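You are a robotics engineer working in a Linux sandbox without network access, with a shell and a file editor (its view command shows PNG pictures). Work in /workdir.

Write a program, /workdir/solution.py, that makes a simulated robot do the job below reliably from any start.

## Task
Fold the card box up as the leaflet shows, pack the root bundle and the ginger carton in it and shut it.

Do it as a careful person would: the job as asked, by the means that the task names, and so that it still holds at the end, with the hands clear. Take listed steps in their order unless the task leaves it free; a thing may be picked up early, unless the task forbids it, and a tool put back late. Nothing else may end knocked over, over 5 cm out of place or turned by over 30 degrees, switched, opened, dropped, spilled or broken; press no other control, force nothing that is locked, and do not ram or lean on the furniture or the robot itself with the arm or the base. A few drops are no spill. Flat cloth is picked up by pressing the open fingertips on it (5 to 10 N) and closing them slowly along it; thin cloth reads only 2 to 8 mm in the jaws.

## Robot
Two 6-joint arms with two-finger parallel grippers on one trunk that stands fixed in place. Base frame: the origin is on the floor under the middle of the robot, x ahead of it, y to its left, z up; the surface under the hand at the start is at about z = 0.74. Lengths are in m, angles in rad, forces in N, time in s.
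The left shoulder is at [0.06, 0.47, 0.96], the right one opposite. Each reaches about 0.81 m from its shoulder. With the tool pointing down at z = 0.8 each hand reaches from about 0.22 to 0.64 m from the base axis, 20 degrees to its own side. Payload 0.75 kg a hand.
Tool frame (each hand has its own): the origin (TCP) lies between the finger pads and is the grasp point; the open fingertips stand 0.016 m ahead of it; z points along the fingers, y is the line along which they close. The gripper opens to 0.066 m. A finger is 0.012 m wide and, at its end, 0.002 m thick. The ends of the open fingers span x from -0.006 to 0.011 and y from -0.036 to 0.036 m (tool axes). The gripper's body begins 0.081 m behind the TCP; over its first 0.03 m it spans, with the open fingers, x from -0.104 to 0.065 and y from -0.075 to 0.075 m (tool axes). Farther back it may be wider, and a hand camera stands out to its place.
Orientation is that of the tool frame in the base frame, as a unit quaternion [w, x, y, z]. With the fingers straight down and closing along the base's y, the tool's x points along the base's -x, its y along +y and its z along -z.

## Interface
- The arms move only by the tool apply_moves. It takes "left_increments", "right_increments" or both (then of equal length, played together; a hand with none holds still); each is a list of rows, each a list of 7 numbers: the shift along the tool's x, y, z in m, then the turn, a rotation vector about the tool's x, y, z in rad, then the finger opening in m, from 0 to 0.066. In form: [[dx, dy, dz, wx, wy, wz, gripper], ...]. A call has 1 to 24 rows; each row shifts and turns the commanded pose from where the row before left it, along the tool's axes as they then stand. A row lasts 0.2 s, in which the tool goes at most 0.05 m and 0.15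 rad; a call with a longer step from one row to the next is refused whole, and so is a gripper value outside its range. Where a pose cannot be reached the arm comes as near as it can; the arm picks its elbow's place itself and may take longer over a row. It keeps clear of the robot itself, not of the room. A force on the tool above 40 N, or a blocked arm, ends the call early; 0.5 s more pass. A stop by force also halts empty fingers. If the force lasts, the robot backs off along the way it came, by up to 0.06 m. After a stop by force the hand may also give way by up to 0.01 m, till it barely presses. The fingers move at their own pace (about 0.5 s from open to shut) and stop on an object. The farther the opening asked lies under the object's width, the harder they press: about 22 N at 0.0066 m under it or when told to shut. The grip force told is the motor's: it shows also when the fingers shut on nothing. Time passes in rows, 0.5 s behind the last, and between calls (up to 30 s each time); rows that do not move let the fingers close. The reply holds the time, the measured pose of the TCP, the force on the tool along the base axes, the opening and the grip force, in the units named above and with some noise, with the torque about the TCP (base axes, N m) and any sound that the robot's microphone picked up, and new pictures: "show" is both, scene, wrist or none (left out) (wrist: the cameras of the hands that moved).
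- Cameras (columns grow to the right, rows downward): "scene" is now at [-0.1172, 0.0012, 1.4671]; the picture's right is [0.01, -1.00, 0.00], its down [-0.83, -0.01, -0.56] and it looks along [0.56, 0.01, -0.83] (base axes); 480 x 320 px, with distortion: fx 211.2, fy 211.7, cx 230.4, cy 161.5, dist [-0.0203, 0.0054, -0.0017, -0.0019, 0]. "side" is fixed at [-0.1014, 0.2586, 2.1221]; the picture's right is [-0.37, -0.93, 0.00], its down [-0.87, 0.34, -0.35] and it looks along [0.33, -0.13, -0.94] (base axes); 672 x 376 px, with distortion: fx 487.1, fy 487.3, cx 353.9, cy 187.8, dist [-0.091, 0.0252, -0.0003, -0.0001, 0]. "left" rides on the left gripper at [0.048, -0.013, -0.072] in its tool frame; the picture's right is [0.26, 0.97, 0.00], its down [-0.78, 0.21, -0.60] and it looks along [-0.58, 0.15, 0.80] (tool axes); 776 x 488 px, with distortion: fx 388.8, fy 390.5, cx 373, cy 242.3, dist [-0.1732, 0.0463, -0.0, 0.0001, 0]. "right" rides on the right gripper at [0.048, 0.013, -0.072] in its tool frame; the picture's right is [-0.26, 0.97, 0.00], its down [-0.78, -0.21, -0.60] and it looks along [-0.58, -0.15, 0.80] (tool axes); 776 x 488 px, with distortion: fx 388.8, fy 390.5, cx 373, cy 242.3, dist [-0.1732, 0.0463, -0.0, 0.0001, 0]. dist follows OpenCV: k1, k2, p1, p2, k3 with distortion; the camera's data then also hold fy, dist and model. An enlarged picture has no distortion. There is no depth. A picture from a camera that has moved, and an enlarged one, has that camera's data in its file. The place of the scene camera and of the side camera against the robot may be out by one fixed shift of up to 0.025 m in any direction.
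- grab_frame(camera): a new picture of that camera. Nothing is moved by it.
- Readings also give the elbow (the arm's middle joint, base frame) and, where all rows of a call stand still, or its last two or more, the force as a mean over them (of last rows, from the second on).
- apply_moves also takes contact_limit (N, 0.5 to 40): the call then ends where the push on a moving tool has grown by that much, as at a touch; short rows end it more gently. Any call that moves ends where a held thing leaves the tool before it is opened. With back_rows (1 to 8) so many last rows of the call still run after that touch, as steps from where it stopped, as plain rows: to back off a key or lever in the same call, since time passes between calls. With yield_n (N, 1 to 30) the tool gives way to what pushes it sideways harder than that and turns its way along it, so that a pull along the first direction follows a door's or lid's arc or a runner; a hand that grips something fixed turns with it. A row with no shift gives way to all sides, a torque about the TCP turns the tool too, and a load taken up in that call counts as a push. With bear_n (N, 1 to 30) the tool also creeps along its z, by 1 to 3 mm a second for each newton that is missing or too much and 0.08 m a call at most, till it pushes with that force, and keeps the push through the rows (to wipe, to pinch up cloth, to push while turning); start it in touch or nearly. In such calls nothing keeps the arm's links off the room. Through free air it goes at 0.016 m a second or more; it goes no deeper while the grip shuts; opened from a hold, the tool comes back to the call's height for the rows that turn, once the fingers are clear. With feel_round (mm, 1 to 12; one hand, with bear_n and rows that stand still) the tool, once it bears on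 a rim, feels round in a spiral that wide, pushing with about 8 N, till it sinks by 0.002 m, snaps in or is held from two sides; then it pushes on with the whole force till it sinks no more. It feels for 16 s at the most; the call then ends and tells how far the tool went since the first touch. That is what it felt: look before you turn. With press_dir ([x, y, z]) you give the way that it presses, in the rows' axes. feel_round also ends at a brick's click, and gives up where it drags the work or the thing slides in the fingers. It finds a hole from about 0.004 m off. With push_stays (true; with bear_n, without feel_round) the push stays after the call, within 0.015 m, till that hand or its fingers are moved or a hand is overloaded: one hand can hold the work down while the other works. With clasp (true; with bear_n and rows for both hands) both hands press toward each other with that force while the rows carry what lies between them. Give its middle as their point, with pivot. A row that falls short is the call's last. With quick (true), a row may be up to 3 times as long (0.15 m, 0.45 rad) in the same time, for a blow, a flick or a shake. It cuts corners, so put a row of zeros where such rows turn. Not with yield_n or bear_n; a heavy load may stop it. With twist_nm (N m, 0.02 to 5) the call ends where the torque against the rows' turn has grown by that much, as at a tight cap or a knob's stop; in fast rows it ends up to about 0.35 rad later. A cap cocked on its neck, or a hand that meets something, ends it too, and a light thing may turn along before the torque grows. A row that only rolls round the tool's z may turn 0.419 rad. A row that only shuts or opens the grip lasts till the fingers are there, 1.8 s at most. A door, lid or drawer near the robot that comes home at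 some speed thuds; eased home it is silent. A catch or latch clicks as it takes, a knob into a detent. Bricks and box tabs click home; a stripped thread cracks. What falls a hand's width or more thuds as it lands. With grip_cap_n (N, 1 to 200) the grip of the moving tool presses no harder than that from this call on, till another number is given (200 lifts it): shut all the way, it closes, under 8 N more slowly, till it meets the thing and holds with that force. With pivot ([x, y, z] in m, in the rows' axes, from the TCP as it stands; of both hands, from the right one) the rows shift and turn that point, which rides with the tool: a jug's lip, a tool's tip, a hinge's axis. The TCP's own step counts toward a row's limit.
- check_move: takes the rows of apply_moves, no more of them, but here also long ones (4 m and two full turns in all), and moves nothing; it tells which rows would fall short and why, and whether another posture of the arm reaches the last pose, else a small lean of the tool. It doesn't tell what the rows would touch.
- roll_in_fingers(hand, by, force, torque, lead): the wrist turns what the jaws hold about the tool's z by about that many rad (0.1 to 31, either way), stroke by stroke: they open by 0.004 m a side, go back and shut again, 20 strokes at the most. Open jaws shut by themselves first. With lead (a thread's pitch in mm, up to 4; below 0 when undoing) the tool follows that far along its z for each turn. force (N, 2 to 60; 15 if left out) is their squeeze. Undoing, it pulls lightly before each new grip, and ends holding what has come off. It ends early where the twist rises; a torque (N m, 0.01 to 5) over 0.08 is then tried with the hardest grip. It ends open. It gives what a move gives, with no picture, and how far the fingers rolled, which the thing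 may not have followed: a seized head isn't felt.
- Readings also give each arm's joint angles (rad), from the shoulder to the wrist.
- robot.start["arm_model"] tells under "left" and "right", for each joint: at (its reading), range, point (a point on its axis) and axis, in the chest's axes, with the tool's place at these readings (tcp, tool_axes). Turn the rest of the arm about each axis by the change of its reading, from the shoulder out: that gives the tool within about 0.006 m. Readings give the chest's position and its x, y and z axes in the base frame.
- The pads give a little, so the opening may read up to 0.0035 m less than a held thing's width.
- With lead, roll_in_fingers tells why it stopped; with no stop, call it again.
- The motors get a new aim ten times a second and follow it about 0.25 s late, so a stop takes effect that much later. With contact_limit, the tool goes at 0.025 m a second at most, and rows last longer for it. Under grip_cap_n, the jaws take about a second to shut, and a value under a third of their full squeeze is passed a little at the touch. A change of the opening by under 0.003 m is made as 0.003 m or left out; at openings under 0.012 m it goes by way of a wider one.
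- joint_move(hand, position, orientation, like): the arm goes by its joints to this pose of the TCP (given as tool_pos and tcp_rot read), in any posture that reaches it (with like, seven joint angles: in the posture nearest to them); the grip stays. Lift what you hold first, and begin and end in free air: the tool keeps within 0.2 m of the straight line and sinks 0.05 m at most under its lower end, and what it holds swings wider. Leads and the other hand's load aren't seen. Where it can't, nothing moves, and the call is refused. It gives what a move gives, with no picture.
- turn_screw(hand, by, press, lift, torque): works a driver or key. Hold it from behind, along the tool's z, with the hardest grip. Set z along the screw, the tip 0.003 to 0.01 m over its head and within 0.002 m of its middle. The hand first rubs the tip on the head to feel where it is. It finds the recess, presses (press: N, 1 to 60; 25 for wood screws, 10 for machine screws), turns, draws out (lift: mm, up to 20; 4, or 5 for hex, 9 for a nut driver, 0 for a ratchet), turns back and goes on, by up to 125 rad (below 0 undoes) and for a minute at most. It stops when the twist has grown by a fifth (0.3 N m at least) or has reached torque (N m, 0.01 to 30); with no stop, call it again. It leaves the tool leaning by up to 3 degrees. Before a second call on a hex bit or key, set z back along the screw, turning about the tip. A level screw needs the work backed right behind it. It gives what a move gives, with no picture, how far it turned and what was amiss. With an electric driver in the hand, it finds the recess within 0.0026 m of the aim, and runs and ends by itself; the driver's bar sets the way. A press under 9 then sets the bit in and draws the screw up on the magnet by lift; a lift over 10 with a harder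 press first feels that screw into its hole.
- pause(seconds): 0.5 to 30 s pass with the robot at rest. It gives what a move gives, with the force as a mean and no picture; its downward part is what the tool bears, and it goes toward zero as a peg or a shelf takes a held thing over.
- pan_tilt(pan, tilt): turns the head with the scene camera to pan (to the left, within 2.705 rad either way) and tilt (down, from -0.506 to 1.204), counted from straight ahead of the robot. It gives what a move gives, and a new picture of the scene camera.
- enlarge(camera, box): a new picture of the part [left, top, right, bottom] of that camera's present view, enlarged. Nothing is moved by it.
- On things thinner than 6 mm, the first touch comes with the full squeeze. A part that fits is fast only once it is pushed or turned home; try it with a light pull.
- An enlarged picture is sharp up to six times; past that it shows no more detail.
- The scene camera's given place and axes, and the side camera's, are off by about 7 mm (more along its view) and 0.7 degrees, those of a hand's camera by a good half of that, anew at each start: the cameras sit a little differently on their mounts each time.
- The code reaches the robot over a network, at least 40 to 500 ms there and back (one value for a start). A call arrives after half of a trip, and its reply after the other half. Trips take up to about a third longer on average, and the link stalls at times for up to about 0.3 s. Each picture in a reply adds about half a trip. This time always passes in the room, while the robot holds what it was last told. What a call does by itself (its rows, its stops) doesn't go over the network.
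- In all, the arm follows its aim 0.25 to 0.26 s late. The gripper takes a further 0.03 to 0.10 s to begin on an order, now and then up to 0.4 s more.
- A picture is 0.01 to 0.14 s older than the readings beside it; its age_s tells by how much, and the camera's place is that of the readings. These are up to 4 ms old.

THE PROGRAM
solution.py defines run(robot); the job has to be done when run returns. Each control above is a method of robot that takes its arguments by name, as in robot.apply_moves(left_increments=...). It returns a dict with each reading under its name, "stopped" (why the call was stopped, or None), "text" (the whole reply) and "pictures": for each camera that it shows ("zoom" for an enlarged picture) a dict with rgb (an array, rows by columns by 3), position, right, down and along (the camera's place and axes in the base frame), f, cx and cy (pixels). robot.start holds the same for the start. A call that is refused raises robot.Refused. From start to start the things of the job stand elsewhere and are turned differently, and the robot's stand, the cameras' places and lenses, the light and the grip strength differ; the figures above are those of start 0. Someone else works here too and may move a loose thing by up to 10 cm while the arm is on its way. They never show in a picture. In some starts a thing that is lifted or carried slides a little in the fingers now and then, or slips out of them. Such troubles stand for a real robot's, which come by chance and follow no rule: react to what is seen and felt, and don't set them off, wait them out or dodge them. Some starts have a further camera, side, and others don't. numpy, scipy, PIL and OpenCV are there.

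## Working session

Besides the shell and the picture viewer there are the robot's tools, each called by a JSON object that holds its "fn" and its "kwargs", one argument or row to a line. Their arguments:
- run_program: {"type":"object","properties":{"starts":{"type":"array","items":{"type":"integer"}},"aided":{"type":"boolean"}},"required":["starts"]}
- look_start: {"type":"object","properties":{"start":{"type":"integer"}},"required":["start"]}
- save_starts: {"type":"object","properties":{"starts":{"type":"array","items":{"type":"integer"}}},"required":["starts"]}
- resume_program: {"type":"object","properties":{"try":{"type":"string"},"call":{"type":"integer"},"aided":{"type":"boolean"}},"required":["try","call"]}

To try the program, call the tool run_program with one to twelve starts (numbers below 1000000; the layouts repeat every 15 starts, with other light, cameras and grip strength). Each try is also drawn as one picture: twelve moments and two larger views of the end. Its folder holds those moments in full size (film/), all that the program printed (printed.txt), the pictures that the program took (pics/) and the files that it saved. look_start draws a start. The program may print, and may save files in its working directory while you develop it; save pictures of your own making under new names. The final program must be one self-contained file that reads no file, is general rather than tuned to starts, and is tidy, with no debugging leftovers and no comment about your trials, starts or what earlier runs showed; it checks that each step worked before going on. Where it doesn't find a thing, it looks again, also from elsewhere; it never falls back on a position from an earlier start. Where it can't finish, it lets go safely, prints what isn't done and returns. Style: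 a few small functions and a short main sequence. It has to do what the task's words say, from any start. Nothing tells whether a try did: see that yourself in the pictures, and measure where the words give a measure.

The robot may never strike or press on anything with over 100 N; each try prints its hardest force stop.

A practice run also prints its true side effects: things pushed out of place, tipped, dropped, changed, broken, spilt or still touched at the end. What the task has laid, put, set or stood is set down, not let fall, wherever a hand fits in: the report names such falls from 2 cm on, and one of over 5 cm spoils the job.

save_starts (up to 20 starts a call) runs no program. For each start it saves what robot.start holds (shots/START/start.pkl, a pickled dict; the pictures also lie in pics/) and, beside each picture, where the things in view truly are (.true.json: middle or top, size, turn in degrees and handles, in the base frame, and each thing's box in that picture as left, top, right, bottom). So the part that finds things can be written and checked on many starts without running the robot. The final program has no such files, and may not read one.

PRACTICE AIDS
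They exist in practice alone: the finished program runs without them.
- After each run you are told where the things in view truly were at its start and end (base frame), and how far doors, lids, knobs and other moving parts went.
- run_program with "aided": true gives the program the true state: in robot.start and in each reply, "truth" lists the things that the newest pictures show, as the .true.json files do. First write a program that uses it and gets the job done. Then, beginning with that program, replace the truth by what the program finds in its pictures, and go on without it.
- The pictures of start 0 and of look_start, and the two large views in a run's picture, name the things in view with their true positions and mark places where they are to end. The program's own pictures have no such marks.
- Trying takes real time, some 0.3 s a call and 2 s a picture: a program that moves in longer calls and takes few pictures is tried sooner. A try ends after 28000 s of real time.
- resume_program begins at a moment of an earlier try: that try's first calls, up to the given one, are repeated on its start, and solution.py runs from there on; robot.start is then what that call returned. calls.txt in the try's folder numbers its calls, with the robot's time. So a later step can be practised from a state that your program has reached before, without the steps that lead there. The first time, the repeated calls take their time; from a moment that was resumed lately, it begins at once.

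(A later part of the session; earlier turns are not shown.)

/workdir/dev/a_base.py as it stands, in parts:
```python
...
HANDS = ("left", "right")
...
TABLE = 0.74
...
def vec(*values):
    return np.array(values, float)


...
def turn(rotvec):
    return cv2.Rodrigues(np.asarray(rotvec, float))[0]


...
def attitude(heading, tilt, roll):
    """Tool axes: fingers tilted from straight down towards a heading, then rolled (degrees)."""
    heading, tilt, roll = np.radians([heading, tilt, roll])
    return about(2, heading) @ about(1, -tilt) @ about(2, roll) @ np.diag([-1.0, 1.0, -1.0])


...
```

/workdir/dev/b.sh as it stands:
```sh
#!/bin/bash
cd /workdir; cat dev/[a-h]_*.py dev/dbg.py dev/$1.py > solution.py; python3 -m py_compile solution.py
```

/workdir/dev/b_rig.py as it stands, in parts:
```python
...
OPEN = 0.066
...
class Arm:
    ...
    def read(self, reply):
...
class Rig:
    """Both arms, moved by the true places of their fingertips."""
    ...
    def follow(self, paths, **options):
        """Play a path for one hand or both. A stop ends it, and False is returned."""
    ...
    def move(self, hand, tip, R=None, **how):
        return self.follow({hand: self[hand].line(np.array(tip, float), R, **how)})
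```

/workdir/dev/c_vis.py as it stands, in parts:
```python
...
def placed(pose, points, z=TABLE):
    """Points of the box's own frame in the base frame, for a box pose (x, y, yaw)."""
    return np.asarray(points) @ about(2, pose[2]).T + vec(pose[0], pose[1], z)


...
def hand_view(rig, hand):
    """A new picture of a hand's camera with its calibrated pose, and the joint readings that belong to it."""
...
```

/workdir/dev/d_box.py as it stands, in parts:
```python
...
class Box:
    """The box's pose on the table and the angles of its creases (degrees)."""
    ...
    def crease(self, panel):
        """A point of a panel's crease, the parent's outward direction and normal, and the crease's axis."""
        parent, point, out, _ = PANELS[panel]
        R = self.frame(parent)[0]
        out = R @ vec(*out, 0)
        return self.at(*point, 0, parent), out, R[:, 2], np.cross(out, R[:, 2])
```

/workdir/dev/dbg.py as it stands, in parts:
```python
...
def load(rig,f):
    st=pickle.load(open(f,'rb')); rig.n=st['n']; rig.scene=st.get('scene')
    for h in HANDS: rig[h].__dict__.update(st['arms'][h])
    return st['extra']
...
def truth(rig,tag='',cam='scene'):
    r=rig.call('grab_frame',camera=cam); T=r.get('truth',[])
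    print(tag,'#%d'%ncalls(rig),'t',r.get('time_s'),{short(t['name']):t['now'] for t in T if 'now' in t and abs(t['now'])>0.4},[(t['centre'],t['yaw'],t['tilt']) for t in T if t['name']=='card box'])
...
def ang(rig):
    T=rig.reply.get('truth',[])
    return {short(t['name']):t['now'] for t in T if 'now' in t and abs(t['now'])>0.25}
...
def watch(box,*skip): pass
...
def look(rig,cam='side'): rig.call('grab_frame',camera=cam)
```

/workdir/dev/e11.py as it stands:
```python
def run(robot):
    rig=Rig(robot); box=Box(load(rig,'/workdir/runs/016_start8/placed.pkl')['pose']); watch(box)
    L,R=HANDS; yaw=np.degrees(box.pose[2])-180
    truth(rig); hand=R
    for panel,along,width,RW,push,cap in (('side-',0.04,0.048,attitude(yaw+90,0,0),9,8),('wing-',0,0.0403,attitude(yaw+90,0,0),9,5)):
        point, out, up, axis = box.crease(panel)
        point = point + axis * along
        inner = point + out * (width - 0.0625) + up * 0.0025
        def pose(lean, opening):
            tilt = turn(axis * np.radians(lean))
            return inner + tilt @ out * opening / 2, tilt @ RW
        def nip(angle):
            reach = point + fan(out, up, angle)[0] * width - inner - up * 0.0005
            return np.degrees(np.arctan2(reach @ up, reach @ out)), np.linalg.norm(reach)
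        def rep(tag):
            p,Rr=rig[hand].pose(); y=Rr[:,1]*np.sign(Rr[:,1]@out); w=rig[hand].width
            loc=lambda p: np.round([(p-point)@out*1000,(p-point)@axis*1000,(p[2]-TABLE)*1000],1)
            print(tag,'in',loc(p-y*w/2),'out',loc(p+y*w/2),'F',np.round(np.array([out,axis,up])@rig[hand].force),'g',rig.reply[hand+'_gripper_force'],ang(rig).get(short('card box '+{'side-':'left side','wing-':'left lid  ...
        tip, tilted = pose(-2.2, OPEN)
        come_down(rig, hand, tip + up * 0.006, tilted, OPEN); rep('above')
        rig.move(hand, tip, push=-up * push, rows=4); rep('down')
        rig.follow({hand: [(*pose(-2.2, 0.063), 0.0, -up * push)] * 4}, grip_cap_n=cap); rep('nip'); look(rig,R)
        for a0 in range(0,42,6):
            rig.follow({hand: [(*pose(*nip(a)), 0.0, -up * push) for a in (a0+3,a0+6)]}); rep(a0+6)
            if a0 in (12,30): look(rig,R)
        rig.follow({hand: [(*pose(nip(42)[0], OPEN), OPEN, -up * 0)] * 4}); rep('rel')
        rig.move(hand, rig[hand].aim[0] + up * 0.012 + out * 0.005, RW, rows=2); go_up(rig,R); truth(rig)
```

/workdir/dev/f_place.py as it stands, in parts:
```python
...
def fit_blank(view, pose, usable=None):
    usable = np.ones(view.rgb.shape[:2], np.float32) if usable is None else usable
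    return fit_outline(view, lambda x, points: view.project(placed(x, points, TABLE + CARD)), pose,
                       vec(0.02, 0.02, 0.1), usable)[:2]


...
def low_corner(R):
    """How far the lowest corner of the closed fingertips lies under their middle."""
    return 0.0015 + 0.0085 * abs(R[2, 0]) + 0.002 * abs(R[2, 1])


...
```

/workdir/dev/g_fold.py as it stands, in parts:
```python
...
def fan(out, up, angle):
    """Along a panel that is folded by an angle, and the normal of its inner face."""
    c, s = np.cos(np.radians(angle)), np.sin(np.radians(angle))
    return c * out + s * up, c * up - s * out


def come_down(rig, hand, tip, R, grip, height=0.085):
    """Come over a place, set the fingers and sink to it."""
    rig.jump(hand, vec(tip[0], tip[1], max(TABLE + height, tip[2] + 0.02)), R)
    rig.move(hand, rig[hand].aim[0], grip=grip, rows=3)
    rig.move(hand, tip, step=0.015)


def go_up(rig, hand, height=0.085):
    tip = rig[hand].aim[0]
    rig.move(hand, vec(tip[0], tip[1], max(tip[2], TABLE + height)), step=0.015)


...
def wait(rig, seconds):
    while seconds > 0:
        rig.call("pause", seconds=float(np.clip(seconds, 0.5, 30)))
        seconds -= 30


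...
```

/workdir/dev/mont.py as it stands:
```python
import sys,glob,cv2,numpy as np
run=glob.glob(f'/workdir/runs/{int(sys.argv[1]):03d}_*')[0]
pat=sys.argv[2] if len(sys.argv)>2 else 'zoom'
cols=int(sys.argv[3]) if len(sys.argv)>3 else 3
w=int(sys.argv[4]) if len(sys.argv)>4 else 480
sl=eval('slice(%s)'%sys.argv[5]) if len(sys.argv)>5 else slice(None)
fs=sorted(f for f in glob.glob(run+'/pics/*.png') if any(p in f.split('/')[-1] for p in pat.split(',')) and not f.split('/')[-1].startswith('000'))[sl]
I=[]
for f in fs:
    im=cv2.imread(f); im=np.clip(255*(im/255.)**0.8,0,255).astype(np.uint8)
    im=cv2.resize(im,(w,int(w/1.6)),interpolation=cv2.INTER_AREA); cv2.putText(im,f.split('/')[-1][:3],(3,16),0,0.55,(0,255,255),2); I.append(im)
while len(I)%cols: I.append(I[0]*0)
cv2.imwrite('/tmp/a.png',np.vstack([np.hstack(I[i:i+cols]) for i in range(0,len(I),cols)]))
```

{"fn": "resume_program", "kwargs": {
  "try": "016_start8",
  "call": 54,
  "aided": true
}}

```text
start 8: the program ran to its end; ended at 113 s after 39 calls; force stops 0; side effects: none; picture: runs/018_start8/film.png
truly, at the start (base frame, m): card box middle [0.403, 0.006, 0.741], turned -164.0 degrees; root bundle middle [0.356, 0.323, 0.751], turned -51.0 degrees; card box inside top [0.403, 0.004, 0.743], turned -164.0 degrees; ginger carton middle [0.389, -0.432, 0.75], turned 77.0 degrees; card box right front ear middle [0.278, 0.077, 0.741], turned to -0.0 degrees (shut 90.0, open 0.0); card box right back ear middle [0.334, -0.118, 0.741], turned to 0.0 degrees (shut 90.0, open 0.0); card box right lid wing middle [0.371, -0.21, 0.741], turned to 0.0 degrees (shut 90.0, open 0.0); card box front wall middle [0.375, 0.103, 0.741], turned to -0.0 degrees (shut 90.0, open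 0.0); card box wall top middle [0.367, 0.129, 0.741], turned to -0.0 degrees (shut 90.0, open 0.0); card box right side middle [0.306, -0.022, 0.741], turned to -0.0 degrees (shut 90.0, open 0.0); card box inner wall middle [0.36, 0.155, 0.741], turned to 0.0 degrees (shut 90.0, open 0.0); card box lid middle [0.457, -0.183, 0.741], turned to 0.0 degrees (shut 90.0, open 0.0); card box back wall middle [0.431, -0.091, 0.741], turned to -0.0 degrees (shut 90.0, open 0.0); card box lid flap middle [0.483, -0.27, 0.741], turned to 0.0 degrees (shut 90.0, open 0.0); card box left front ear middle [0.471, 0.132, 0.741], turned to -0.0 degrees (shut 90.0, open 0.0); card box left side middle [0.5, 0.034, 0.741], turned to -0.0 degrees (shut 90.0, open 0.0)
truly, at the end (base frame, m): card box middle [0.364, -0.017, 0.742], turned 179.0 degrees; root bundle middle [0.356, 0.323, 0.751], turned -51.0 degrees; card box inside top [0.364, -0.019, 0.743], turned 179.0 degrees; ginger carton middle [0.389, -0.432, 0.75], turned 77.0 degrees; card box left lid wing middle [0.451, -0.218, 0.742], turned to 0.2 degrees (shut 90.0, open 0.0); card box lid middle [0.361, -0.213, 0.741], turned to 0.1 degrees (shut 90.0, open 0.0); card box lid flap middle [0.359, -0.304, 0.742], turned to 0.3 degrees (shut 90.0, open 0.0); card box left back ear middle [0.463, -0.119, 0.742], turned to 0.3 degrees (shut 90.0, open 0.0); card box back wall middle [0.363, -0.118, 0.742], turned to -0.1 degrees (shut 90.0, open 0.0); card box right lid wing middle [0.27, -0.215, 0.742], turned to 0.2 degrees (shut 90.0, open 0.0); card box left side middle [0.465, -0.019, 0.742], turned to 0.4 degrees (shut 90.0, open 0.0); card box right back ear middle [0.262, -0.116, 0.742], turned to 0.2 degrees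 (shut 90.0, open 0.0); card box right side middle [0.264, -0.015, 0.742], turned to 0.1 degrees (shut 90.0, open 0.0); card box left front ear middle [0.467, 0.083, 0.742], turned to 0.0 degrees (shut 90.0, open 0.0); card box front wall middle [0.366, 0.084, 0.742], turned to 0.1 degrees (shut 90.0, open 0.0); card box wall top middle [0.367, 0.111, 0.742], turned to -0.0 degrees (shut 90.0, open 0.0)
truly, parts that move: card box right front ear turns from 90 (shut) to 0 (open) degrees: -0 at the start, -0 to 0.2 on the way, 0.2 at the end; card box right back ear turns from 90 (shut) to 0 (open) degrees: 0 at the start, 0 to 0.2 on the way, 0.2 at the end; card box right lid wing turns from 90 (shut) to 0 (open) degrees: 0 at the start, 0 to 0.2 on the way, 0.2 at the end; card box front wall turns from 90 (shut) to 0 (open) degrees: -0 at the start, -0 to 0.1 on the way, 0.1 at the end; card box wall top turns from 90 (shut) to 0 (open) degrees: -0 at the start, -0 to -0 on the way, -0 at the end; card box right side turns from 90 (shut) to 0 (open) degrees: -0 at the start, -0 to 0.1 on the way, 0.1 at the end; card box inner wall turns from 90 (shut) to 0 (open) degrees: 0 at the start, 0 to 0 on the way, -0 at the end; card box lid turns from 90 (shut) to 0 (open) degrees: 0 at the start, -0.2 to 0.1 on the way, 0.1 at the end
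 #55 t None {} [([0.364, -0.024, 0.742], -180.0, 0)]
above in [-14.9   1.2   9.9] out [50.7  1.1  7.2] F [ 5. -7.  5.] g 0.1 None
down in [-15.    1.9   4.7] out [49.8  2.   2. ] F [-21.  22.  20.] g 0.0 None
nip in [-14.1   1.6   4.8] out [48.5  1.6  2.3] F [ 16. -15.  17.] g 7.7 0.3
6 in [-14.2   1.4   5. ] out [48.4  1.4  6.7] F [ 18. -17.   8.] g 6.9 5.4
12 in [-14.2   1.6   5.2] out [47.6  1.7 12. ] F [ 17. -15.   8.] g 6.2 11.7
18 in [-11.5   0.5   5.2] out [36.1  0.3 14.1] F [  9. -12.   8.] g 0.1 None
24 in [-2.9 -0.   5.8] out [21.5 -0.2 12.4] F [ 8. -8.  4.] g 0.2 None
30 in [2.4 0.1 5.8] out [11.8  0.1  9.1] F [ 10. -16.   2.] g 0.0 None
36 in [5.9 1.7 5.5] out [5.9 1.7 5.5] F [ 12. -18.  -2.] g 17.9 None
42 in [5.5 3.2 5.8] out [5.5 3.2 5.8] F [ 12. -18.  -4.] g 18.4 None
rel in [-14.    0.    7.3] out [42.9  0.4 40.8] F [-4.  8. -5.] g 0.0 0.4
 #74 t None {} [([0.366, -0.021, 0.741], -180.0, 0)]
above in [-22.5   0.8   9.3] out [43.4  0.9  6.4] F [ 2. -1.  5.] g 0.1 0.3
down in [-22.6   1.1   4.8] out [43.4  0.9  2.3] F [12. -5. 22.] g 0.0 0.3
nip in [-22.4   1.    4.9] out [42.4  0.8  2.4] F [ 8. -2. 18.] g 6.5 0.3
6 in [-22.6   0.7   5. ] out [42.2  0.6  6.5] F [16. -8.  3.] g 5.8 6.1
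12 in [-22.6   0.8   5.2] out [41.6  0.6 10.7] F [16. -8.  2.] g 5.3 10.8
18 in [-18.8   0.3   5.2] out [26.8  0.2 12.1] F [ 8. -5.  3.] g 0.6 None
24 in [-4.7  0.5  7.2] out [ 8.9  0.5 10.2] F [ 3. -0. -1.] g 0.0 None
30 in [2.3 3.1 5.8] out [2.3 3.1 5.8] F [12. -8. -3.] g 6.7 None
36 in [1.  3.2 5.8] out [1.  3.2 5.8] F [13. -8. -6.] g 6.2 None
42 in [-0.5  4.2  6.2] out [-0.5  4.2  6.2] F [ 12.  -9. -10.] g 6.6 None
rel in [-20.2   0.8   7.5] out [39.1  0.7 35.3] F [-5.  4. -5.] g 0.0 None
 #93 t None {} [([0.364, -0.017, 0.742], 179.0, 0)]
```

```bash
cd /workdir; python3 dev/mont.py 18 right 3 520
```

```text
(no output)
```

View /tmp/a.png

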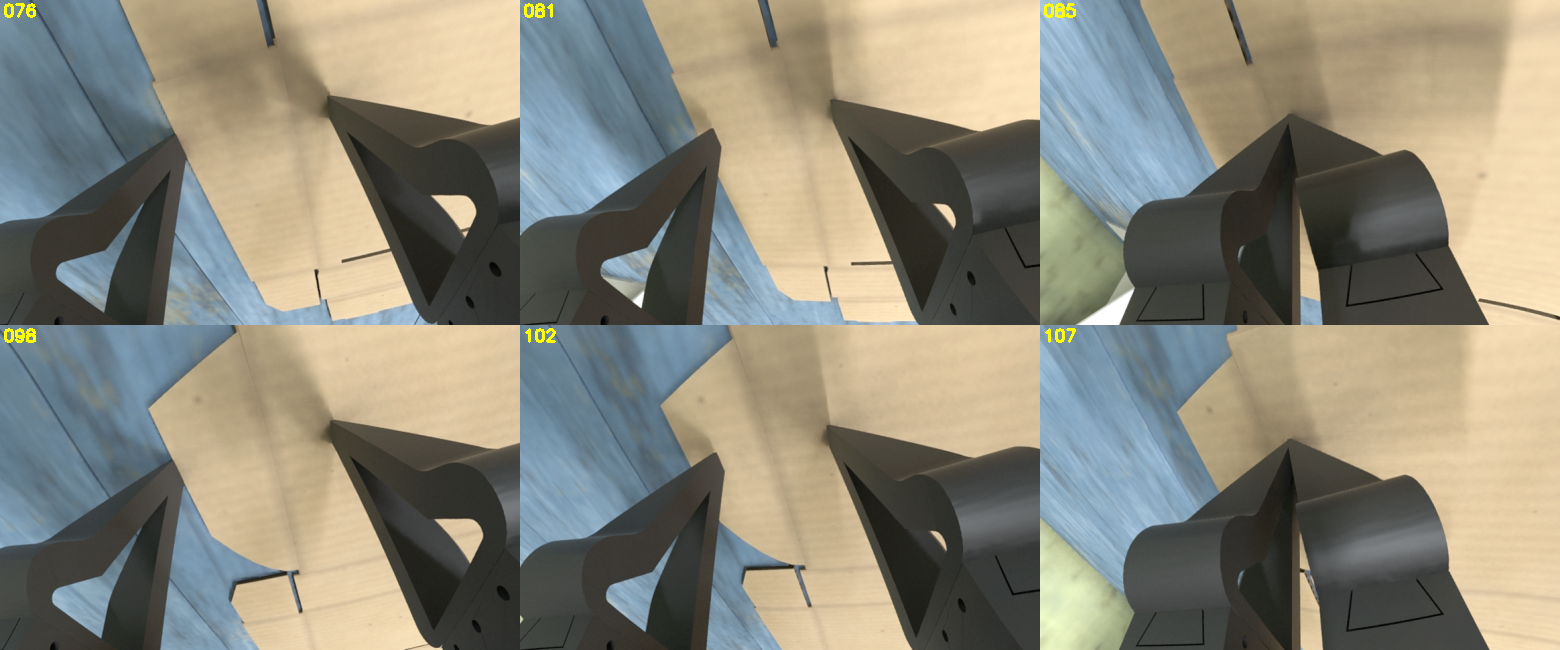

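```bash
cd /workdir/dev; python3 - <<'EOF'
s=open('f_place.py').read()
s=s.replace("return 0.0015 + 0.0085 * abs(R[2, 0]) + 0.002 * abs(R[2, 1])","return np.abs(R[2]) @ vec(0.007, 0.002, 0.0018)")
open('f_place.py','w').write(s)
s=open('e11.py').read()
s=s.replace("(('side-',0.04,0.048,attitude(yaw+90,0,0),9,8),('wing-',0,0.0403,attitude(yaw+90,0,0),9,5))","(('side-',0.04,0.048,attitude(yaw+90,20,0),12,12),('wing-',0,0.0403,attitude(yaw+90,0,0),12,12),('wing+',0,0.0403,attitude(yaw+90,20,0),12,16),('side+',-0.03,0.048,attitude(yaw+90,20,0),14,10))")
s=s.replace("+ up * 0.0025","+ up * 0.0015").replace("tilt @ out * opening / 2,","tilt @ (out * opening / 2 + up * low_corner(RW)),").replace("- inner - up * 0.0005","- inner - fan(out, up, angle)[1] * 0.001")
s=s.replace("'wing-':'left lid wing'","'wing-':'left lid wing','wing+':'right lid wing','side+':'right side'")
s=s.replace("rep('above')","").replace("; look(rig,R)","").replace("            if a0 in (12,30): look(rig,R)\n","")
s=s.replace("range(0,42,6)","range(0,36,12)").replace("(a0+3,a0+6)]}); rep(a0+6)","(a0+3,a0+6,a0+9,a0+12)]}); rep(a0+12)").replace("nip(42)","nip(36)")
s=s.replace("go_up(rig,R); truth(rig)","go_up(rig,R); truth(rig); box.pose=fit_blank(hand_view(rig,R)[0],box.pose)[0]; print(box.pose)")
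open('e11.py','w').write(s)
EOF
./b.sh e11
```

```text
(no output)
```

{"fn": "resume_program", "kwargs": {
  "try": "016_start8",
  "call": 54,
  "aided": true
}}

```text
start 8: the program ran to its end; ended at 140 s after 53 calls; force stops 0; side effects: none; picture: runs/019_start8/film.png
truly, at the start (base frame, m): card box middle [0.403, 0.006, 0.741], turned -164.0 degrees; root bundle middle [0.356, 0.323, 0.751], turned -51.0 degrees; card box inside top [0.403, 0.004, 0.743], turned -164.0 degrees; ginger carton middle [0.389, -0.432, 0.75], turned 77.0 degrees; card box right front ear middle [0.278, 0.077, 0.741], turned to -0.0 degrees (shut 90.0, open 0.0); card box right back ear middle [0.334, -0.118, 0.741], turned to 0.0 degrees (shut 90.0, open 0.0); card box right lid wing middle [0.371, -0.21, 0.741], turned to 0.0 degrees (shut 90.0, open 0.0); card box front wall middle [0.375, 0.103, 0.741], turned to -0.0 degrees (shut 90.0, open 0.0); card box wall top middle [0.367, 0.129, 0.741], turned to -0.0 degrees (shut 90.0, open 0.0); card box right side middle [0.306, -0.022, 0.741], turned to -0.0 degrees (shut 90.0, open 0.0); card box inner wall middle [0.36, 0.155, 0.741], turned to 0.0 degrees (shut 90.0, open 0.0); card box lid middle [0.457, -0.183, 0.741], turned to 0.0 degrees (shut 90.0, open 0.0); card box back wall middle [0.431, -0.091, 0.741], turned to -0.0 degrees (shut 90.0, open 0.0); card box lid flap middle [0.483, -0.27, 0.741], turned to 0.0 degrees (shut 90.0, open 0.0); card box left front ear middle [0.471, 0.132, 0.741], turned to -0.0 degrees (shut 90.0, open 0.0); card box left side middle [0.5, 0.034, 0.741], turned to -0.0 degrees (shut 90.0, open 0.0)
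truly, at the end (base frame, m): card box middle [0.399, -0.018, 0.741], turned 178.0 degrees; root bundle middle [0.356, 0.323, 0.751], turned -51.0 degrees; card box inside top [0.398, -0.019, 0.743], turned 178.0 degrees; ginger carton middle [0.389, -0.432, 0.75], turned 77.0 degrees; card box right side middle [0.298, -0.014, 0.742], turned to 0.8 degrees (shut 90.0, open 0.0); card box right back ear middle [0.294, -0.114, 0.742], turned to 0.6 degrees (shut 90.0, open 0.0); card box back wall middle [0.395, -0.118, 0.741], turned to 0.0 degrees (shut 90.0, open 0.0); card box right front ear middle [0.302, 0.089, 0.742], turned to 0.5 degrees (shut 90.0, open 0.0); card box right lid wing middle [0.301, -0.213, 0.743], turned to 4.0 degrees (shut 90.0, open 0.0); card box front wall middle [0.403, 0.083, 0.742], turned to 0.3 degrees (shut 90.0, open 0.0); card box lid middle [0.391, -0.214, 0.741], turned to -0.0 degrees (shut 90.0, open 0.0); card box wall top middle [0.404, 0.111, 0.742], turned to -0.1 degrees (shut 90.0, open 0.0); card box left side middle [0.499, -0.021, 0.742], turned to 0.4 degrees (shut 90.0, open 0.0); card box left back ear middle [0.495, -0.122, 0.742], turned to 0.2 degrees (shut 90.0, open 0.0); card box inner wall middle [0.405, 0.138, 0.742], turned to -0.1 degrees (shut 90.0, open 0.0); card box left front ear middle [0.503, 0.081, 0.742], turned to 0.6 degrees (shut 90.0, open 0.0)
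truly, parts that move: card box right front ear turns from 90 (shut) to 0 (open) degrees: -0 at the start, -0 to 0.5 on the way, 0.5 at the end; card box right back ear turns from 90 (shut) to 0 (open) degrees: 0 at the start, 0 to 0.6 on the way, 0.6 at the end; card box right lid wing turns from 90 (shut) to 0 (open) degrees: 0 at the start, 0 to 21.1 on the way, 4 at the end; card box front wall turns from 90 (shut) to 0 (open) degrees: -0 at the start, -0 to 0.3 on the way, 0.3 at the end; card box wall top turns from 90 (shut) to 0 (open) degrees: -0 at the start, -0.1 to -0 on the way, -0.1 at the end; card box right side turns from 90 (shut) to 0 (open) degrees: -0 at the start, -0 to 11.9 on the way, 0.8 at the end; card box inner wall turns from 90 (shut) to 0 (open) degrees: 0 at the start, -0.1 to 0 on the way, -0.1 at the end; card box lid turns from 90 (shut) to 0 (open) degrees: 0 at the start, -0.1 to 0.2 on the way, -0 at the end
 #55 t None {} [([0.364, -0.024, 0.742], -180.0, 0)]
down in [-15.5   0.7   7.8] out [50.   0.4  5.1] F [-9.  8. 21.] g 0.0 None
nip in [-13.5   0.7   7.6] out [49.1  0.7  5.6] F [ 3. -1. 16.] g 9.8 0.3
12 in [-12.3   1.1   7.9] out [47.   1.5 15.2] F [ 18. -12.   7.] g 8.9 11.9
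24 in [-8.7  0.9  8.3] out [25.6  0.6 17.7] F [ 5. -5.  7.] g 0.1 None
36 in [-1.5  1.5  8.4] out [ 7.9  1.4 12.8] F [  7. -10.   4.] g 0.0 None
rel in [-13.1  -1.1  11. ] out [46.2 -0.5 39.9] F [-4.  8. -4.] g 0.0 0.3
 #67 t None {} [([0.364, -0.024, 0.742], 180.0, 0)]
[ 0.361  -0.0241 -3.1458]
down in [-23.2  -0.3   4.7] out [42.1 -0.7  1.9] F [ 1. -2. 23.] g 0.0 0.3
nip in [-19.3   0.1   5. ] out [40.1 -0.1  3. ] F [ 8. -4.  3.] g 8.2 1.2
12 in [-18.6   0.3   5.1] out [38.7  0.  10.8] F [17. -8.  4.] g 9.5 12.5
24 in [-16.6   0.5   5.5] out [24.6  0.1 14.8] F [ 8. -6.  8.] g 0.1 None
36 in [-10.3   1.3   5.7] out [ 9.8  1.3 13.1] F [  9. -10.   1.] g 0.1 None
rel in [-19.9  -3.1   9.9] out [41.4 -3.1 34.5] F [-5.  4. -7.] g 0.0 0.8
 #80 t None {'llw': 0.8, 'lf': 0.5} [([0.362, -0.024, 0.742], 179.0, 0)]
[ 0.3594 -0.0244 -3.1579]
down in [-21.2   0.9   8. ] out [44.7 -1.   5.4] F [ 10. -10.  26.] g 0.0 0.3
nip in [-19.2   1.7   8.1] out [39.5 -0.1  5.6] F [14. -8. 23.] g 13.3 0.3
12 in [-15.    1.5   7.6] out [37.9 -0.3 12.8] F [13. -6. 18.] g 14.3 11.7
24 in [-11.4   1.6   8. ] out [35.2 -0.3 19.1] F [19. -7. 22.] g 11.3 21.1
36 in [ 5.5 -5.1 10.5] out [ 6.1 -5.2 10.7] F [ 9. -4.  6.] g 0.0 3.9
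rel in [-25.3   1.4   9.4] out [35.9 -0.3 32.8] F [-11.   5.  -7.] g 0.1 3.7
 #93 t None {'rlw': 3.9, 'lf': 0.6, 'llw': 0.9} [([0.399, -0.019, 0.742], 178.0, 0)]
[ 0.3966 -0.0202 -3.1867]
down in [-12.8   0.5   7.3] out [52.4 -3.   4.9] F [ 1. -2. 24.] g 0.1 0.3
nip in [-12.3   0.8   7.6] out [49.7 -2.4  5.3] F [ 13. -18.  24.] g 9.2 0.3
12 in [-12.9   1.    7.6] out [48.1 -2.3 14.8] F [ 12. -14.  23.] g 9.1 11.9
24 in [-9.5 -0.6  8.1] out [27.4 -2.7 18.4] F [ 4. -6. 14.] g 0.4 None
36 in [ 1.4 -5.4  8.4] out [11.4 -5.8 13.1] F [ 3. -5. 11.] g 0.1 None
rel in [-13.5   2.1   8.9] out [45.3 -1.1 37.6] F [-12.  13.  -5.] g 0.1 0.8
 #106 t None {'rs': 0.8, 'rbe': 0.6, 'rfe': 0.5, 'rlw': 4.0, 'lfe': 0.6} [([0.399, -0.018, 0.741], 178.0, 0)]
[ 0.3955 -0.0184 -3.1891]
```

```bash
cd /workdir/dev; cat > e11.py <<'EOF'
def run(robot):
    rig=Rig(robot); box=Box(load(rig,'/workdir/runs/016_start8/placed.pkl')['pose']); watch(box)
    L,R=HANDS; yaw=np.degrees(box.pose[2])-180
    truth(rig); hand=R
    for panel,along,width,lam,push,cap,l0,stages in (('side-',0.04,0.048,15,12,8,-3.3,(9,39)),('wing-',0,0.0403,0,12,8,-3.3,(39,)),('wing+',0,0.0403,0,12,8,-3.3,(9,39)),('side+',-0.03,0.048,15,12,8,-3.3,(39,))):
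        RW=attitude(yaw+90,lam,0)
        point, out, up, axis = box.crease(panel)
        point = point + axis * along
        inner = point + out * (width - 0.0625) + up * 0.0015
        def pose(lean, opening):
            tilt = turn(axis * np.radians(lean))
            return inner + tilt @ (out * opening / 2+up*low_corner(RW)), tilt @ RW
        def nip(angle):
            reach = point + fan(out, up, angle)[0] * width - inner - fan(out, up, angle)[1] * 0.0015
            return np.degrees(np.arctan2(reach @ up, reach @ out)), np.linalg.norm(reach)
        def rep(tag):
            p,Rr=rig[hand].pose(); y=Rr[:,1]*np.sign(Rr[:,1]@out); w=rig[hand].width; p=p-up*low_corner(RW)
            loc=lambda p: np.round([(p-point)@out*1000,(p-point)@axis*1000,(p[2]-TABLE)*1000],1)
            print(tag,'in',loc(p-y*w/2),'out',loc(p+y*w/2),'Fz',rig[hand].force[2],'g',rig.reply[hand+'_gripper_force'],ang(rig).get({'side-':'ls','wing-':'llw','wing+':'rlw','side+':'rs'}[panel]))
        tip, tilted = pose(l0, OPEN)
        come_down(rig, hand, tip + up * 0.006, tilted, OPEN); print(panel)
        for top in stages:
            rig.move(hand, tip, tilted, push=-up * push, rows=4); rep('down')
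            rig.follow({hand: [(*pose(l0, 0.063), 0.052, -up * push)] * 5}, grip_cap_n=cap); rep('nip')
            for part in np.array_split(np.arange(3,top+1,3),1 if top<12 else 2):
                rig.follow({hand: [(*pose(*nip(a)), nip(a)[1]-0.011, -up * push) for a in part]}); rep(part[-1])
            if top<12: wait(rig,4)
            rig.follow({hand: [(*pose(nip(top)[0], OPEN), OPEN, -up * 3)] * 4}); rep('rel')
        rig.move(hand, rig[hand].aim[0] + up * 0.012 + out * 0.005, RW, rows=2); go_up(rig,R); box.pose=fit_blank(hand_view(rig,R)[0],box.pose)[0]; truth(rig)
EOF
./b.sh e11
```

```text
(no output)
```

{"fn": "resume_program", "kwargs": {
  "try": "016_start8",
  "call": 54,
  "aided": true
}}

```text
start 8: the program ran to its end; ended at 153 s after 59 calls; force stops 2, the hardest at 40 N; side effects: none; picture: runs/020_start8/film.png
truly, at the start (base frame, m): card box middle [0.403, 0.006, 0.741], turned -164.0 degrees; root bundle middle [0.356, 0.323, 0.751], turned -51.0 degrees; card box inside top [0.403, 0.004, 0.743], turned -164.0 degrees; ginger carton middle [0.389, -0.432, 0.75], turned 77.0 degrees; card box right front ear middle [0.278, 0.077, 0.741], turned to -0.0 degrees (shut 90.0, open 0.0); card box right back ear middle [0.334, -0.118, 0.741], turned to 0.0 degrees (shut 90.0, open 0.0); card box right lid wing middle [0.371, -0.21, 0.741], turned to 0.0 degrees (shut 90.0, open 0.0); card box front wall middle [0.375, 0.103, 0.741], turned to -0.0 degrees (shut 90.0, open 0.0); card box wall top middle [0.367, 0.129, 0.741], turned to -0.0 degrees (shut 90.0, open 0.0); card box right side middle [0.306, -0.022, 0.741], turned to -0.0 degrees (shut 90.0, open 0.0); card box inner wall middle [0.36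, 0.155, 0.741], turned to 0.0 degrees (shut 90.0, open 0.0); card box lid middle [0.457, -0.183, 0.741], turned to 0.0 degrees (shut 90.0, open 0.0); card box back wall middle [0.431, -0.091, 0.741], turned to -0.0 degrees (shut 90.0, open 0.0); card box lid flap middle [0.483, -0.27, 0.741], turned to 0.0 degrees (shut 90.0, open 0.0); card box left front ear middle [0.471, 0.132, 0.741], turned to -0.0 degrees (shut 90.0, open 0.0); card box left side middle [0.5, 0.034, 0.741], turned to -0.0 degrees (shut 90.0, open 0.0)
truly, at the end (base frame, m): card box middle [0.368, -0.013, 0.741], turned -179.0 degrees; root bundle middle [0.356, 0.323, 0.751], turned -51.0 degrees; card box inside top [0.368, -0.015, 0.743], turned -179.0 degrees; ginger carton middle [0.389, -0.432, 0.75], turned 77.0 degrees; card box right side middle [0.267, -0.014, 0.742], turned to 0.3 degrees (shut 90.0, open 0.0); card box right back ear middle [0.268, -0.114, 0.742], turned to 0.4 degrees (shut 90.0, open 0.0); card box back wall middle [0.369, -0.114, 0.742], turned to 0.0 degrees (shut 90.0, open 0.0); card box right front ear middle [0.266, 0.088, 0.742], turned to 0.4 degrees (shut 90.0, open 0.0); card box right lid wing middle [0.28, -0.213, 0.742], turned to 0.9 degrees (shut 90.0, open 0.0); card box front wall middle [0.366, 0.088, 0.742], turned to 0.6 degrees (shut 90.0, open 0.0); card box wall top middle [0.366, 0.115, 0.742], turned to -0.0 degrees (shut 90.0, open 0.0); card box lid middle [0.37, -0.209, 0.742], turned to -0.0 degrees (shut 90.0, open 0.0); card box left side middle [0.468, -0.012, 0.742], turned to 0.2 degrees (shut 90.0, open 0.0); card box left back ear middle [0.469, -0.112, 0.742], turned to 0.4 degrees (shut 90.0, open 0.0); card box inner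 wall middle [0.366, 0.142, 0.742], turned to -0.0 degrees (shut 90.0, open 0.0); card box left front ear middle [0.467, 0.09, 0.742], turned to 0.4 degrees (shut 90.0, open 0.0)
truly, parts that move: card box right front ear turns from 90 (shut) to 0 (open) degrees: -0 at the start, -0 to 0.4 on the way, 0.4 at the end; card box right back ear turns from 90 (shut) to 0 (open) degrees: 0 at the start, 0 to 0.4 on the way, 0.4 at the end; card box right lid wing turns from 90 (shut) to 0 (open) degrees: 0 at the start, 0 to 1.3 on the way, 0.9 at the end; card box front wall turns from 90 (shut) to 0 (open) degrees: -0 at the start, -0 to 0.6 on the way, 0.6 at the end; card box wall top turns from 90 (shut) to 0 (open) degrees: -0 at the start, -0 to -0 on the way, -0 at the end; card box right side turns from 90 (shut) to 0 (open) degrees: -0 at the start, -0 to 0.3 on the way, 0.3 at the end; card box inner wall turns from 90 (shut) to 0 (open) degrees: 0 at the start, 0 to 0 on the way, -0 at the end; card box lid turns from 90 (shut) to 0 (open) degrees: 0 at the start, -0.1 to 0.3 on the way, -0 at the end
0.364, -0.024, 0.742], -180.0, 0)]
side-
down in [-14.6   1.8   4.7] out [49.5  1.9  0.7] Fz 23.8 g 0.0 None
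nip in [-5.   1.9  3.3] out [48.9  1.8  0.9] Fz 19.6 g 7.5 None
9 in [-6.9  2.6  3.6] out [46.5  3.1  7.5] Fz 7.4 g 6.5 7.8
rel in [-13.3   2.8   3.6] out [52.1  2.7  8.5] Fz 10.2 g 0.0 None
down in [-11.7   2.8   4.2] out [53.1  2.8  0.7] Fz 20.4 g 0.0 None
nip in [-4.2  2.5  3.5] out [49.3  2.2  1.1] Fz 13.5 g 4.3 None
21 in [-6.7  3.1  3.8] out [43.2  3.2 15.5] Fz 7.0 g 0.1 None
39 in [-7.5  3.2  3.8] out [34.4  3.5 25.4] Fz 7.4 g 0.1 None
rel in [-16.7  -1.4   5. ] out [41.7 -1.7 35.7] Fz -0.7 g 0.0 None
 #72 t None {} [([0.353, -0.022, 0.742], -180.0, 0)]
wing-
down in [-23.2   0.4   4. ] out [41.   0.8 -0. ] Fz 25.3 g 0.0 0.3
nip in [-15.1   0.7   2.8] out [40.7  0.9  0.2] Fz 18.9 g 5.2 0.3
21 in [-17.    1.3   3.7] out [34.   1.4 13.3] Fz 7.3 g 0.1 None
39 in [-17.3   1.    4.1] out [27.1  1.3 22.5] Fz 1.5 g 0.0 None
rel in [-22.8  -1.3   5.9] out [38.1 -1.2 31.5] Fz -4.1 g 0.2 0.7
 #84 t None {'llw': 0.7} [([0.348, -0.021, 0.742], 179.0, 0)]
wing+
down in [-21.   -1.8   3.4] out [44.9 -2.7  0. ] Fz 22.2 g 0.1 None
nip in [-14.7  -1.7   3.1] out [44.5 -3.   0.1] Fz 29.3 g 5.3 None
9 in [-14.8  -0.9   3.1] out [38.  -1.8  6. ] Fz 15.6 g 0.0 1.3
stopped: stopped in row 1 (right hand): the force on the tool passed its limit at 40 N (the readings are from after the stop); the commanded pose is now the measured one
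rel in [-20.5  -0.    3.1] out [44.9 -0.9  7.3] Fz 6.1 g 0.0 0.9
down in [-22.8   0.2   4.8] out [43.1 -0.7  0.5] Fz -4.9 g 0.1 0.9
nip in [-14.2  -1.1   3.3] out [38.8 -1.7  0.4] Fz 10.7 g 2.4 0.9
21 in [-18.9  -0.2   3.7] out [32.5 -1.3 13. ] Fz 5.1 g 0.0 0.9
39 in [-19.1   0.    4. ] out [26.  -0.6 22.3] Fz 7.5 g 0.3 0.9
rel in [-24.9   1.3   8.9] out [36.4  0.1 33.5] Fz -6.9 g 0.1 0.9
 #101 t None {'rlw': 0.9, 'lf': 1.0, 'llw': 0.7} [([0.359, -0.016, 0.742], -179.0, 0)]
side+
down in [-11.4  -1.6   4.3] out [54.5 -1.   0.9] Fz 25.6 g 0.3 None
stopped: stopped in row 4 (right hand): the force on the tool passed its limit at 40 N (the readings are from after the stop); the commanded pose is now the measured one
nip in [-5.1 -1.2  3.6] out [54.6 -1.   0.8] Fz 3.2 g 1.6 None
21 in [-6.6  0.6  3.9] out [42.6  0.4 15.4] Fz 8.9 g 0.1 None
39 in [-8.5  0.5  3.9] out [35.9  0.6 26.9] Fz 11.2 g 0.1 None
rel in [-17.8   0.7   5.9] out [40.7  1.1 36.6] Fz -7.2 g 0.0 0.3
 #113 t None {'rlw': 0.9, 'fw': 0.6} [([0.368, -0.013, 0.741], -179.0, 0)]
```

```bash
cd /workdir/dev; python3 - <<'EOF'
s=open('e11.py').read()
s=s.replace("for panel,along,width,lam,push,cap,l0,stages in (('side-',0.04,0.048,15,12,8,-3.3,(9,39)),('wing-',0,0.0403,0,12,8,-3.3,(39,)),('wing+',0,0.0403,0,12,8,-3.3,(9,39)),('side+',-0.03,0.048,15,12,8,-3.3,(39,))):",
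"for panel,along,width,lam,push,cap,l0,ff,stages in (('side-',0.04,0.048,0,10,10,-2.3,0,(10,39)),('wing-',0,0.0403,0,10,16,-2.3,6,(39,)),('wing+',0,0.0403,0,10,10,-2.3,0,(10,39)),('side+',-0.03,0.048,0,10,16,-2.3,6,(39,))):")
s=s.replace("[(*pose(l0, 0.063), 0.052, -up * push)] * 5","[(*pose(l0, 0.063), 0.048, -up * push-out*ff*t) for t in (0,.3,.6,1,1)]")
s=s.replace("np.array_split(np.arange(3,top+1,3),1 if top<12 else 2)","np.array_split(np.linspace(0,top,top//3+1)[1:],1 if top<12 else 4)")
s=s.replace("nip(a)[1]-0.011, -up * push)","nip(a)[1]-0.014, -up * push-out*ff)").replace("wait(rig,4)","wait(rig,25)")
s=s.replace("rep(part[-1])","rep(part[-1])\n                if rig.reply[hand+'_gripper_force']<2: break").replace("rep('down')","")
open('e11.py','w').write(s)
EOF
./b.sh e11
```

```text
(no output)
```

{"fn": "resume_program", "kwargs": {
  "try": "016_start8",
  "call": 54,
  "aided": true
}}

```text
start 8: the program ran to its end; ended at 197 s after 60 calls; force stops 0; side effects: none; picture: runs/021_start8/film.png
truly, at the start (base frame, m): card box middle [0.403, 0.006, 0.741], turned -164.0 degrees; root bundle middle [0.356, 0.323, 0.751], turned -51.0 degrees; card box inside top [0.403, 0.004, 0.743], turned -164.0 degrees; ginger carton middle [0.389, -0.432, 0.75], turned 77.0 degrees; card box right front ear middle [0.278, 0.077, 0.741], turned to -0.0 degrees (shut 90.0, open 0.0); card box right back ear middle [0.334, -0.118, 0.741], turned to 0.0 degrees (shut 90.0, open 0.0); card box right lid wing middle [0.371, -0.21, 0.741], turned to 0.0 degrees (shut 90.0, open 0.0); card box front wall middle [0.375, 0.103, 0.741], turned to -0.0 degrees (shut 90.0, open 0.0); card box wall top middle [0.367, 0.129, 0.741],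 turned to -0.0 degrees (shut 90.0, open 0.0); card box right side middle [0.306, -0.022, 0.741], turned to -0.0 degrees (shut 90.0, open 0.0); card box inner wall middle [0.36, 0.155, 0.741], turned to 0.0 degrees (shut 90.0, open 0.0); card box lid middle [0.457, -0.183, 0.741], turned to 0.0 degrees (shut 90.0, open 0.0); card box back wall middle [0.431, -0.091, 0.741], turned to -0.0 degrees (shut 90.0, open 0.0); card box lid flap middle [0.483, -0.27, 0.741], turned to 0.0 degrees (shut 90.0, open 0.0); card box left front ear middle [0.471, 0.132, 0.741], turned to -0.0 degrees (shut 90.0, open 0.0); card box left side middle [0.5, 0.034, 0.741], turned to -0.0 degrees (shut 90.0, open 0.0)
truly, at the end (base frame, m): card box middle [0.373, -0.018, 0.742], turned 179.0 degrees; root bundle middle [0.356, 0.323, 0.751], turned -51.0 degrees; card box inside top [0.373, -0.02, 0.743], turned 179.0 degrees; ginger carton middle [0.389, -0.432, 0.75], turned 77.0 degrees; card box right side middle [0.272, -0.017, 0.742], turned to 0.3 degrees (shut 90.0, open 0.0); card box right back ear middle [0.272, -0.117, 0.742], turned to 0.3 degrees (shut 90.0, open 0.0); card box right front ear middle [0.273, 0.085, 0.742], turned to 0.5 degrees (shut 90.0, open 0.0); card box back wall middle [0.372, -0.119, 0.742], turned to -0.0 degrees (shut 90.0, open 0.0); card box right lid wing middle [0.281, -0.216, 0.742], turned to 2.9 degrees (shut 90.0, open 0.0); card box front wall middle [0.374, 0.083, 0.742], turned to 0.5 degrees (shut 90.0, open 0.0); card box wall top middle [0.374, 0.11, 0.742], turned to -0.1 degrees (shut 90.0, open 0.0); card box lid middle [0.371, -0.214, 0.742], turned to 0.0 degrees (shut 90.0, open 0.0); card box left side middle [0.474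, -0.019, 0.743], turned to 3.7 degrees (shut 90.0, open 0.0); card box inner wall middle [0.374, 0.137, 0.742], turned to -0.0 degrees (shut 90.0, open 0.0); card box left back ear middle [0.472, -0.119, 0.743], turned to 0.1 degrees (shut 90.0, open 0.0); card box left front ear middle [0.474, 0.084, 0.743], turned to 0.2 degrees (shut 90.0, open 0.0)
truly, parts that move: card box right front ear turns from 90 (shut) to 0 (open) degrees: -0 at the start, -0 to 0.5 on the way, 0.5 at the end; card box right back ear turns from 90 (shut) to 0 (open) degrees: 0 at the start, 0 to 0.3 on the way, 0.3 at the end; card box right lid wing turns from 90 (shut) to 0 (open) degrees: 0 at the start, 0 to 11.6 on the way, 2.9 at the end; card box front wall turns from 90 (shut) to 0 (open) degrees: -0 at the start, -0 to 0.6 on the way, 0.5 at the end; card box wall top turns from 90 (shut) to 0 (open) degrees: -0 at the start, -0.1 to -0 on the way, -0.1 at the end; card box right side turns from 90 (shut) to 0 (open) degrees: -0 at the start, -0 to 10 on the way, 0.3 at the end; card box inner wall turns from 90 (shut) to 0 (open) degrees: 0 at the start, 0 to 0 on the way, -0 at the end; card box lid turns from 90 (shut) to 0 (open) degrees: 0 at the start, -0.2 to 0.3 on the way, 0 at the end
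 #55 t None {} [([0.364, -0.024, 0.742], -180.0, 0)]
side-
nip in [-13.9   1.9   3.1] out [48.7  1.9  0.6] Fz 12.1 g 9.5 None
10.0 in [-13.9   1.5   3.3] out [48.   1.6  8.5] Fz 7.1 g 8.4 9.6
rel in [-16.1   1.8   3.3] out [49.5  1.4  8.6] Fz 11.0 g 0.5 None
nip in [-12.7   1.    2.9] out [49.1  0.9  0.3] Fz 18.9 g 8.8 None
12.0 in [-13.    1.4   3.4] out [48.   1.3 10. ] Fz 6.6 g 8.2 11.4
21.0 in [-13.2   1.3   3.8] out [45.7  1.3 17.6] Fz 4.9 g 7.5 20.8
30.0 in [-10.8   1.1   3.7] out [33.7  1.1 19.7] Fz 6.3 g 0.0 3.4
rel in [-15.7   0.7   4.2] out [42.5  0.7 34.5] Fz 1.3 g 0.2 3.4
 #73 t None {'ls': 3.4} [([0.36, -0.022, 0.741], -180.0, 0)]
wing-
nip in [-19.   -0.7   3.2] out [30.6 -0.8  0.8] Fz 9.5 g 6.1 0.7
12.0 in [-20.1  -0.6   3.3] out [29.  -0.5  6.9] Fz 8.5 g 5.0 9.1
21.0 in [-20.6  -0.5   3.4] out [26.  -0.7 11.6] Fz 5.7 g 0.0 None
rel in [-22.9  -0.9   4.4] out [37.8 -0.8 30.1] Fz -0.9 g 0.1 None
 #85 t None {'ls': 3.4} [([0.352, -0.02, 0.742], 179.0, 0)]
wing+
nip in [-21.4  -0.4   3.2] out [40.4 -1.8  0.8] Fz 17.5 g 9.1 0.6
10.0 in [-21.5  -0.4   3.2] out [39.9 -1.9  7.1] Fz 15.1 g 7.4 9.9
rel in [-22.2   2.4   4.3] out [43.6  1.3  8.4] Fz -8.2 g 0.1 None
nip in [-19.6   0.3   2.9] out [40.1 -1.   0.5] Fz 15.9 g 7.6 None
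12.0 in [-19.4   0.1   3.3] out [39.5 -1.3  8.5] Fz 14.4 g 8.8 11.6
21.0 in [-17.7   0.4   3.5] out [30.4 -0.7 12.8] Fz 11.7 g 0.0 2.7
rel in [-23.3   1.9   3.9] out [37.3  0.5 29. ] Fz 8.6 g 0.1 2.9
 #102 t None {'rlw': 2.9, 'lf': 0.6, 'ls': 3.7} [([0.358, -0.019, 0.742], 179.0, 0)]
side+
nip in [-13.    1.5   3. ] out [41.5 -0.3  0.3] Fz 16.3 g 13.2 0.3
12.0 in [-13.8   0.7   3.1] out [38.5 -1.2  8.3] Fz 13.3 g 9.0 10.0
21.0 in [-12.7   0.    3.5] out [32.8 -1.8 13.3] Fz 13.9 g 0.1 None
rel in [-19.6   0.8   4.3] out [38.8 -1.2 33.9] Fz 8.3 g 0.0 0.3
 #114 t None {'rfe': 0.5, 'rlw': 2.9, 'fw': 0.5, 'ls': 3.7} [([0.373, -0.018, 0.742], 179.0, 0)]
```

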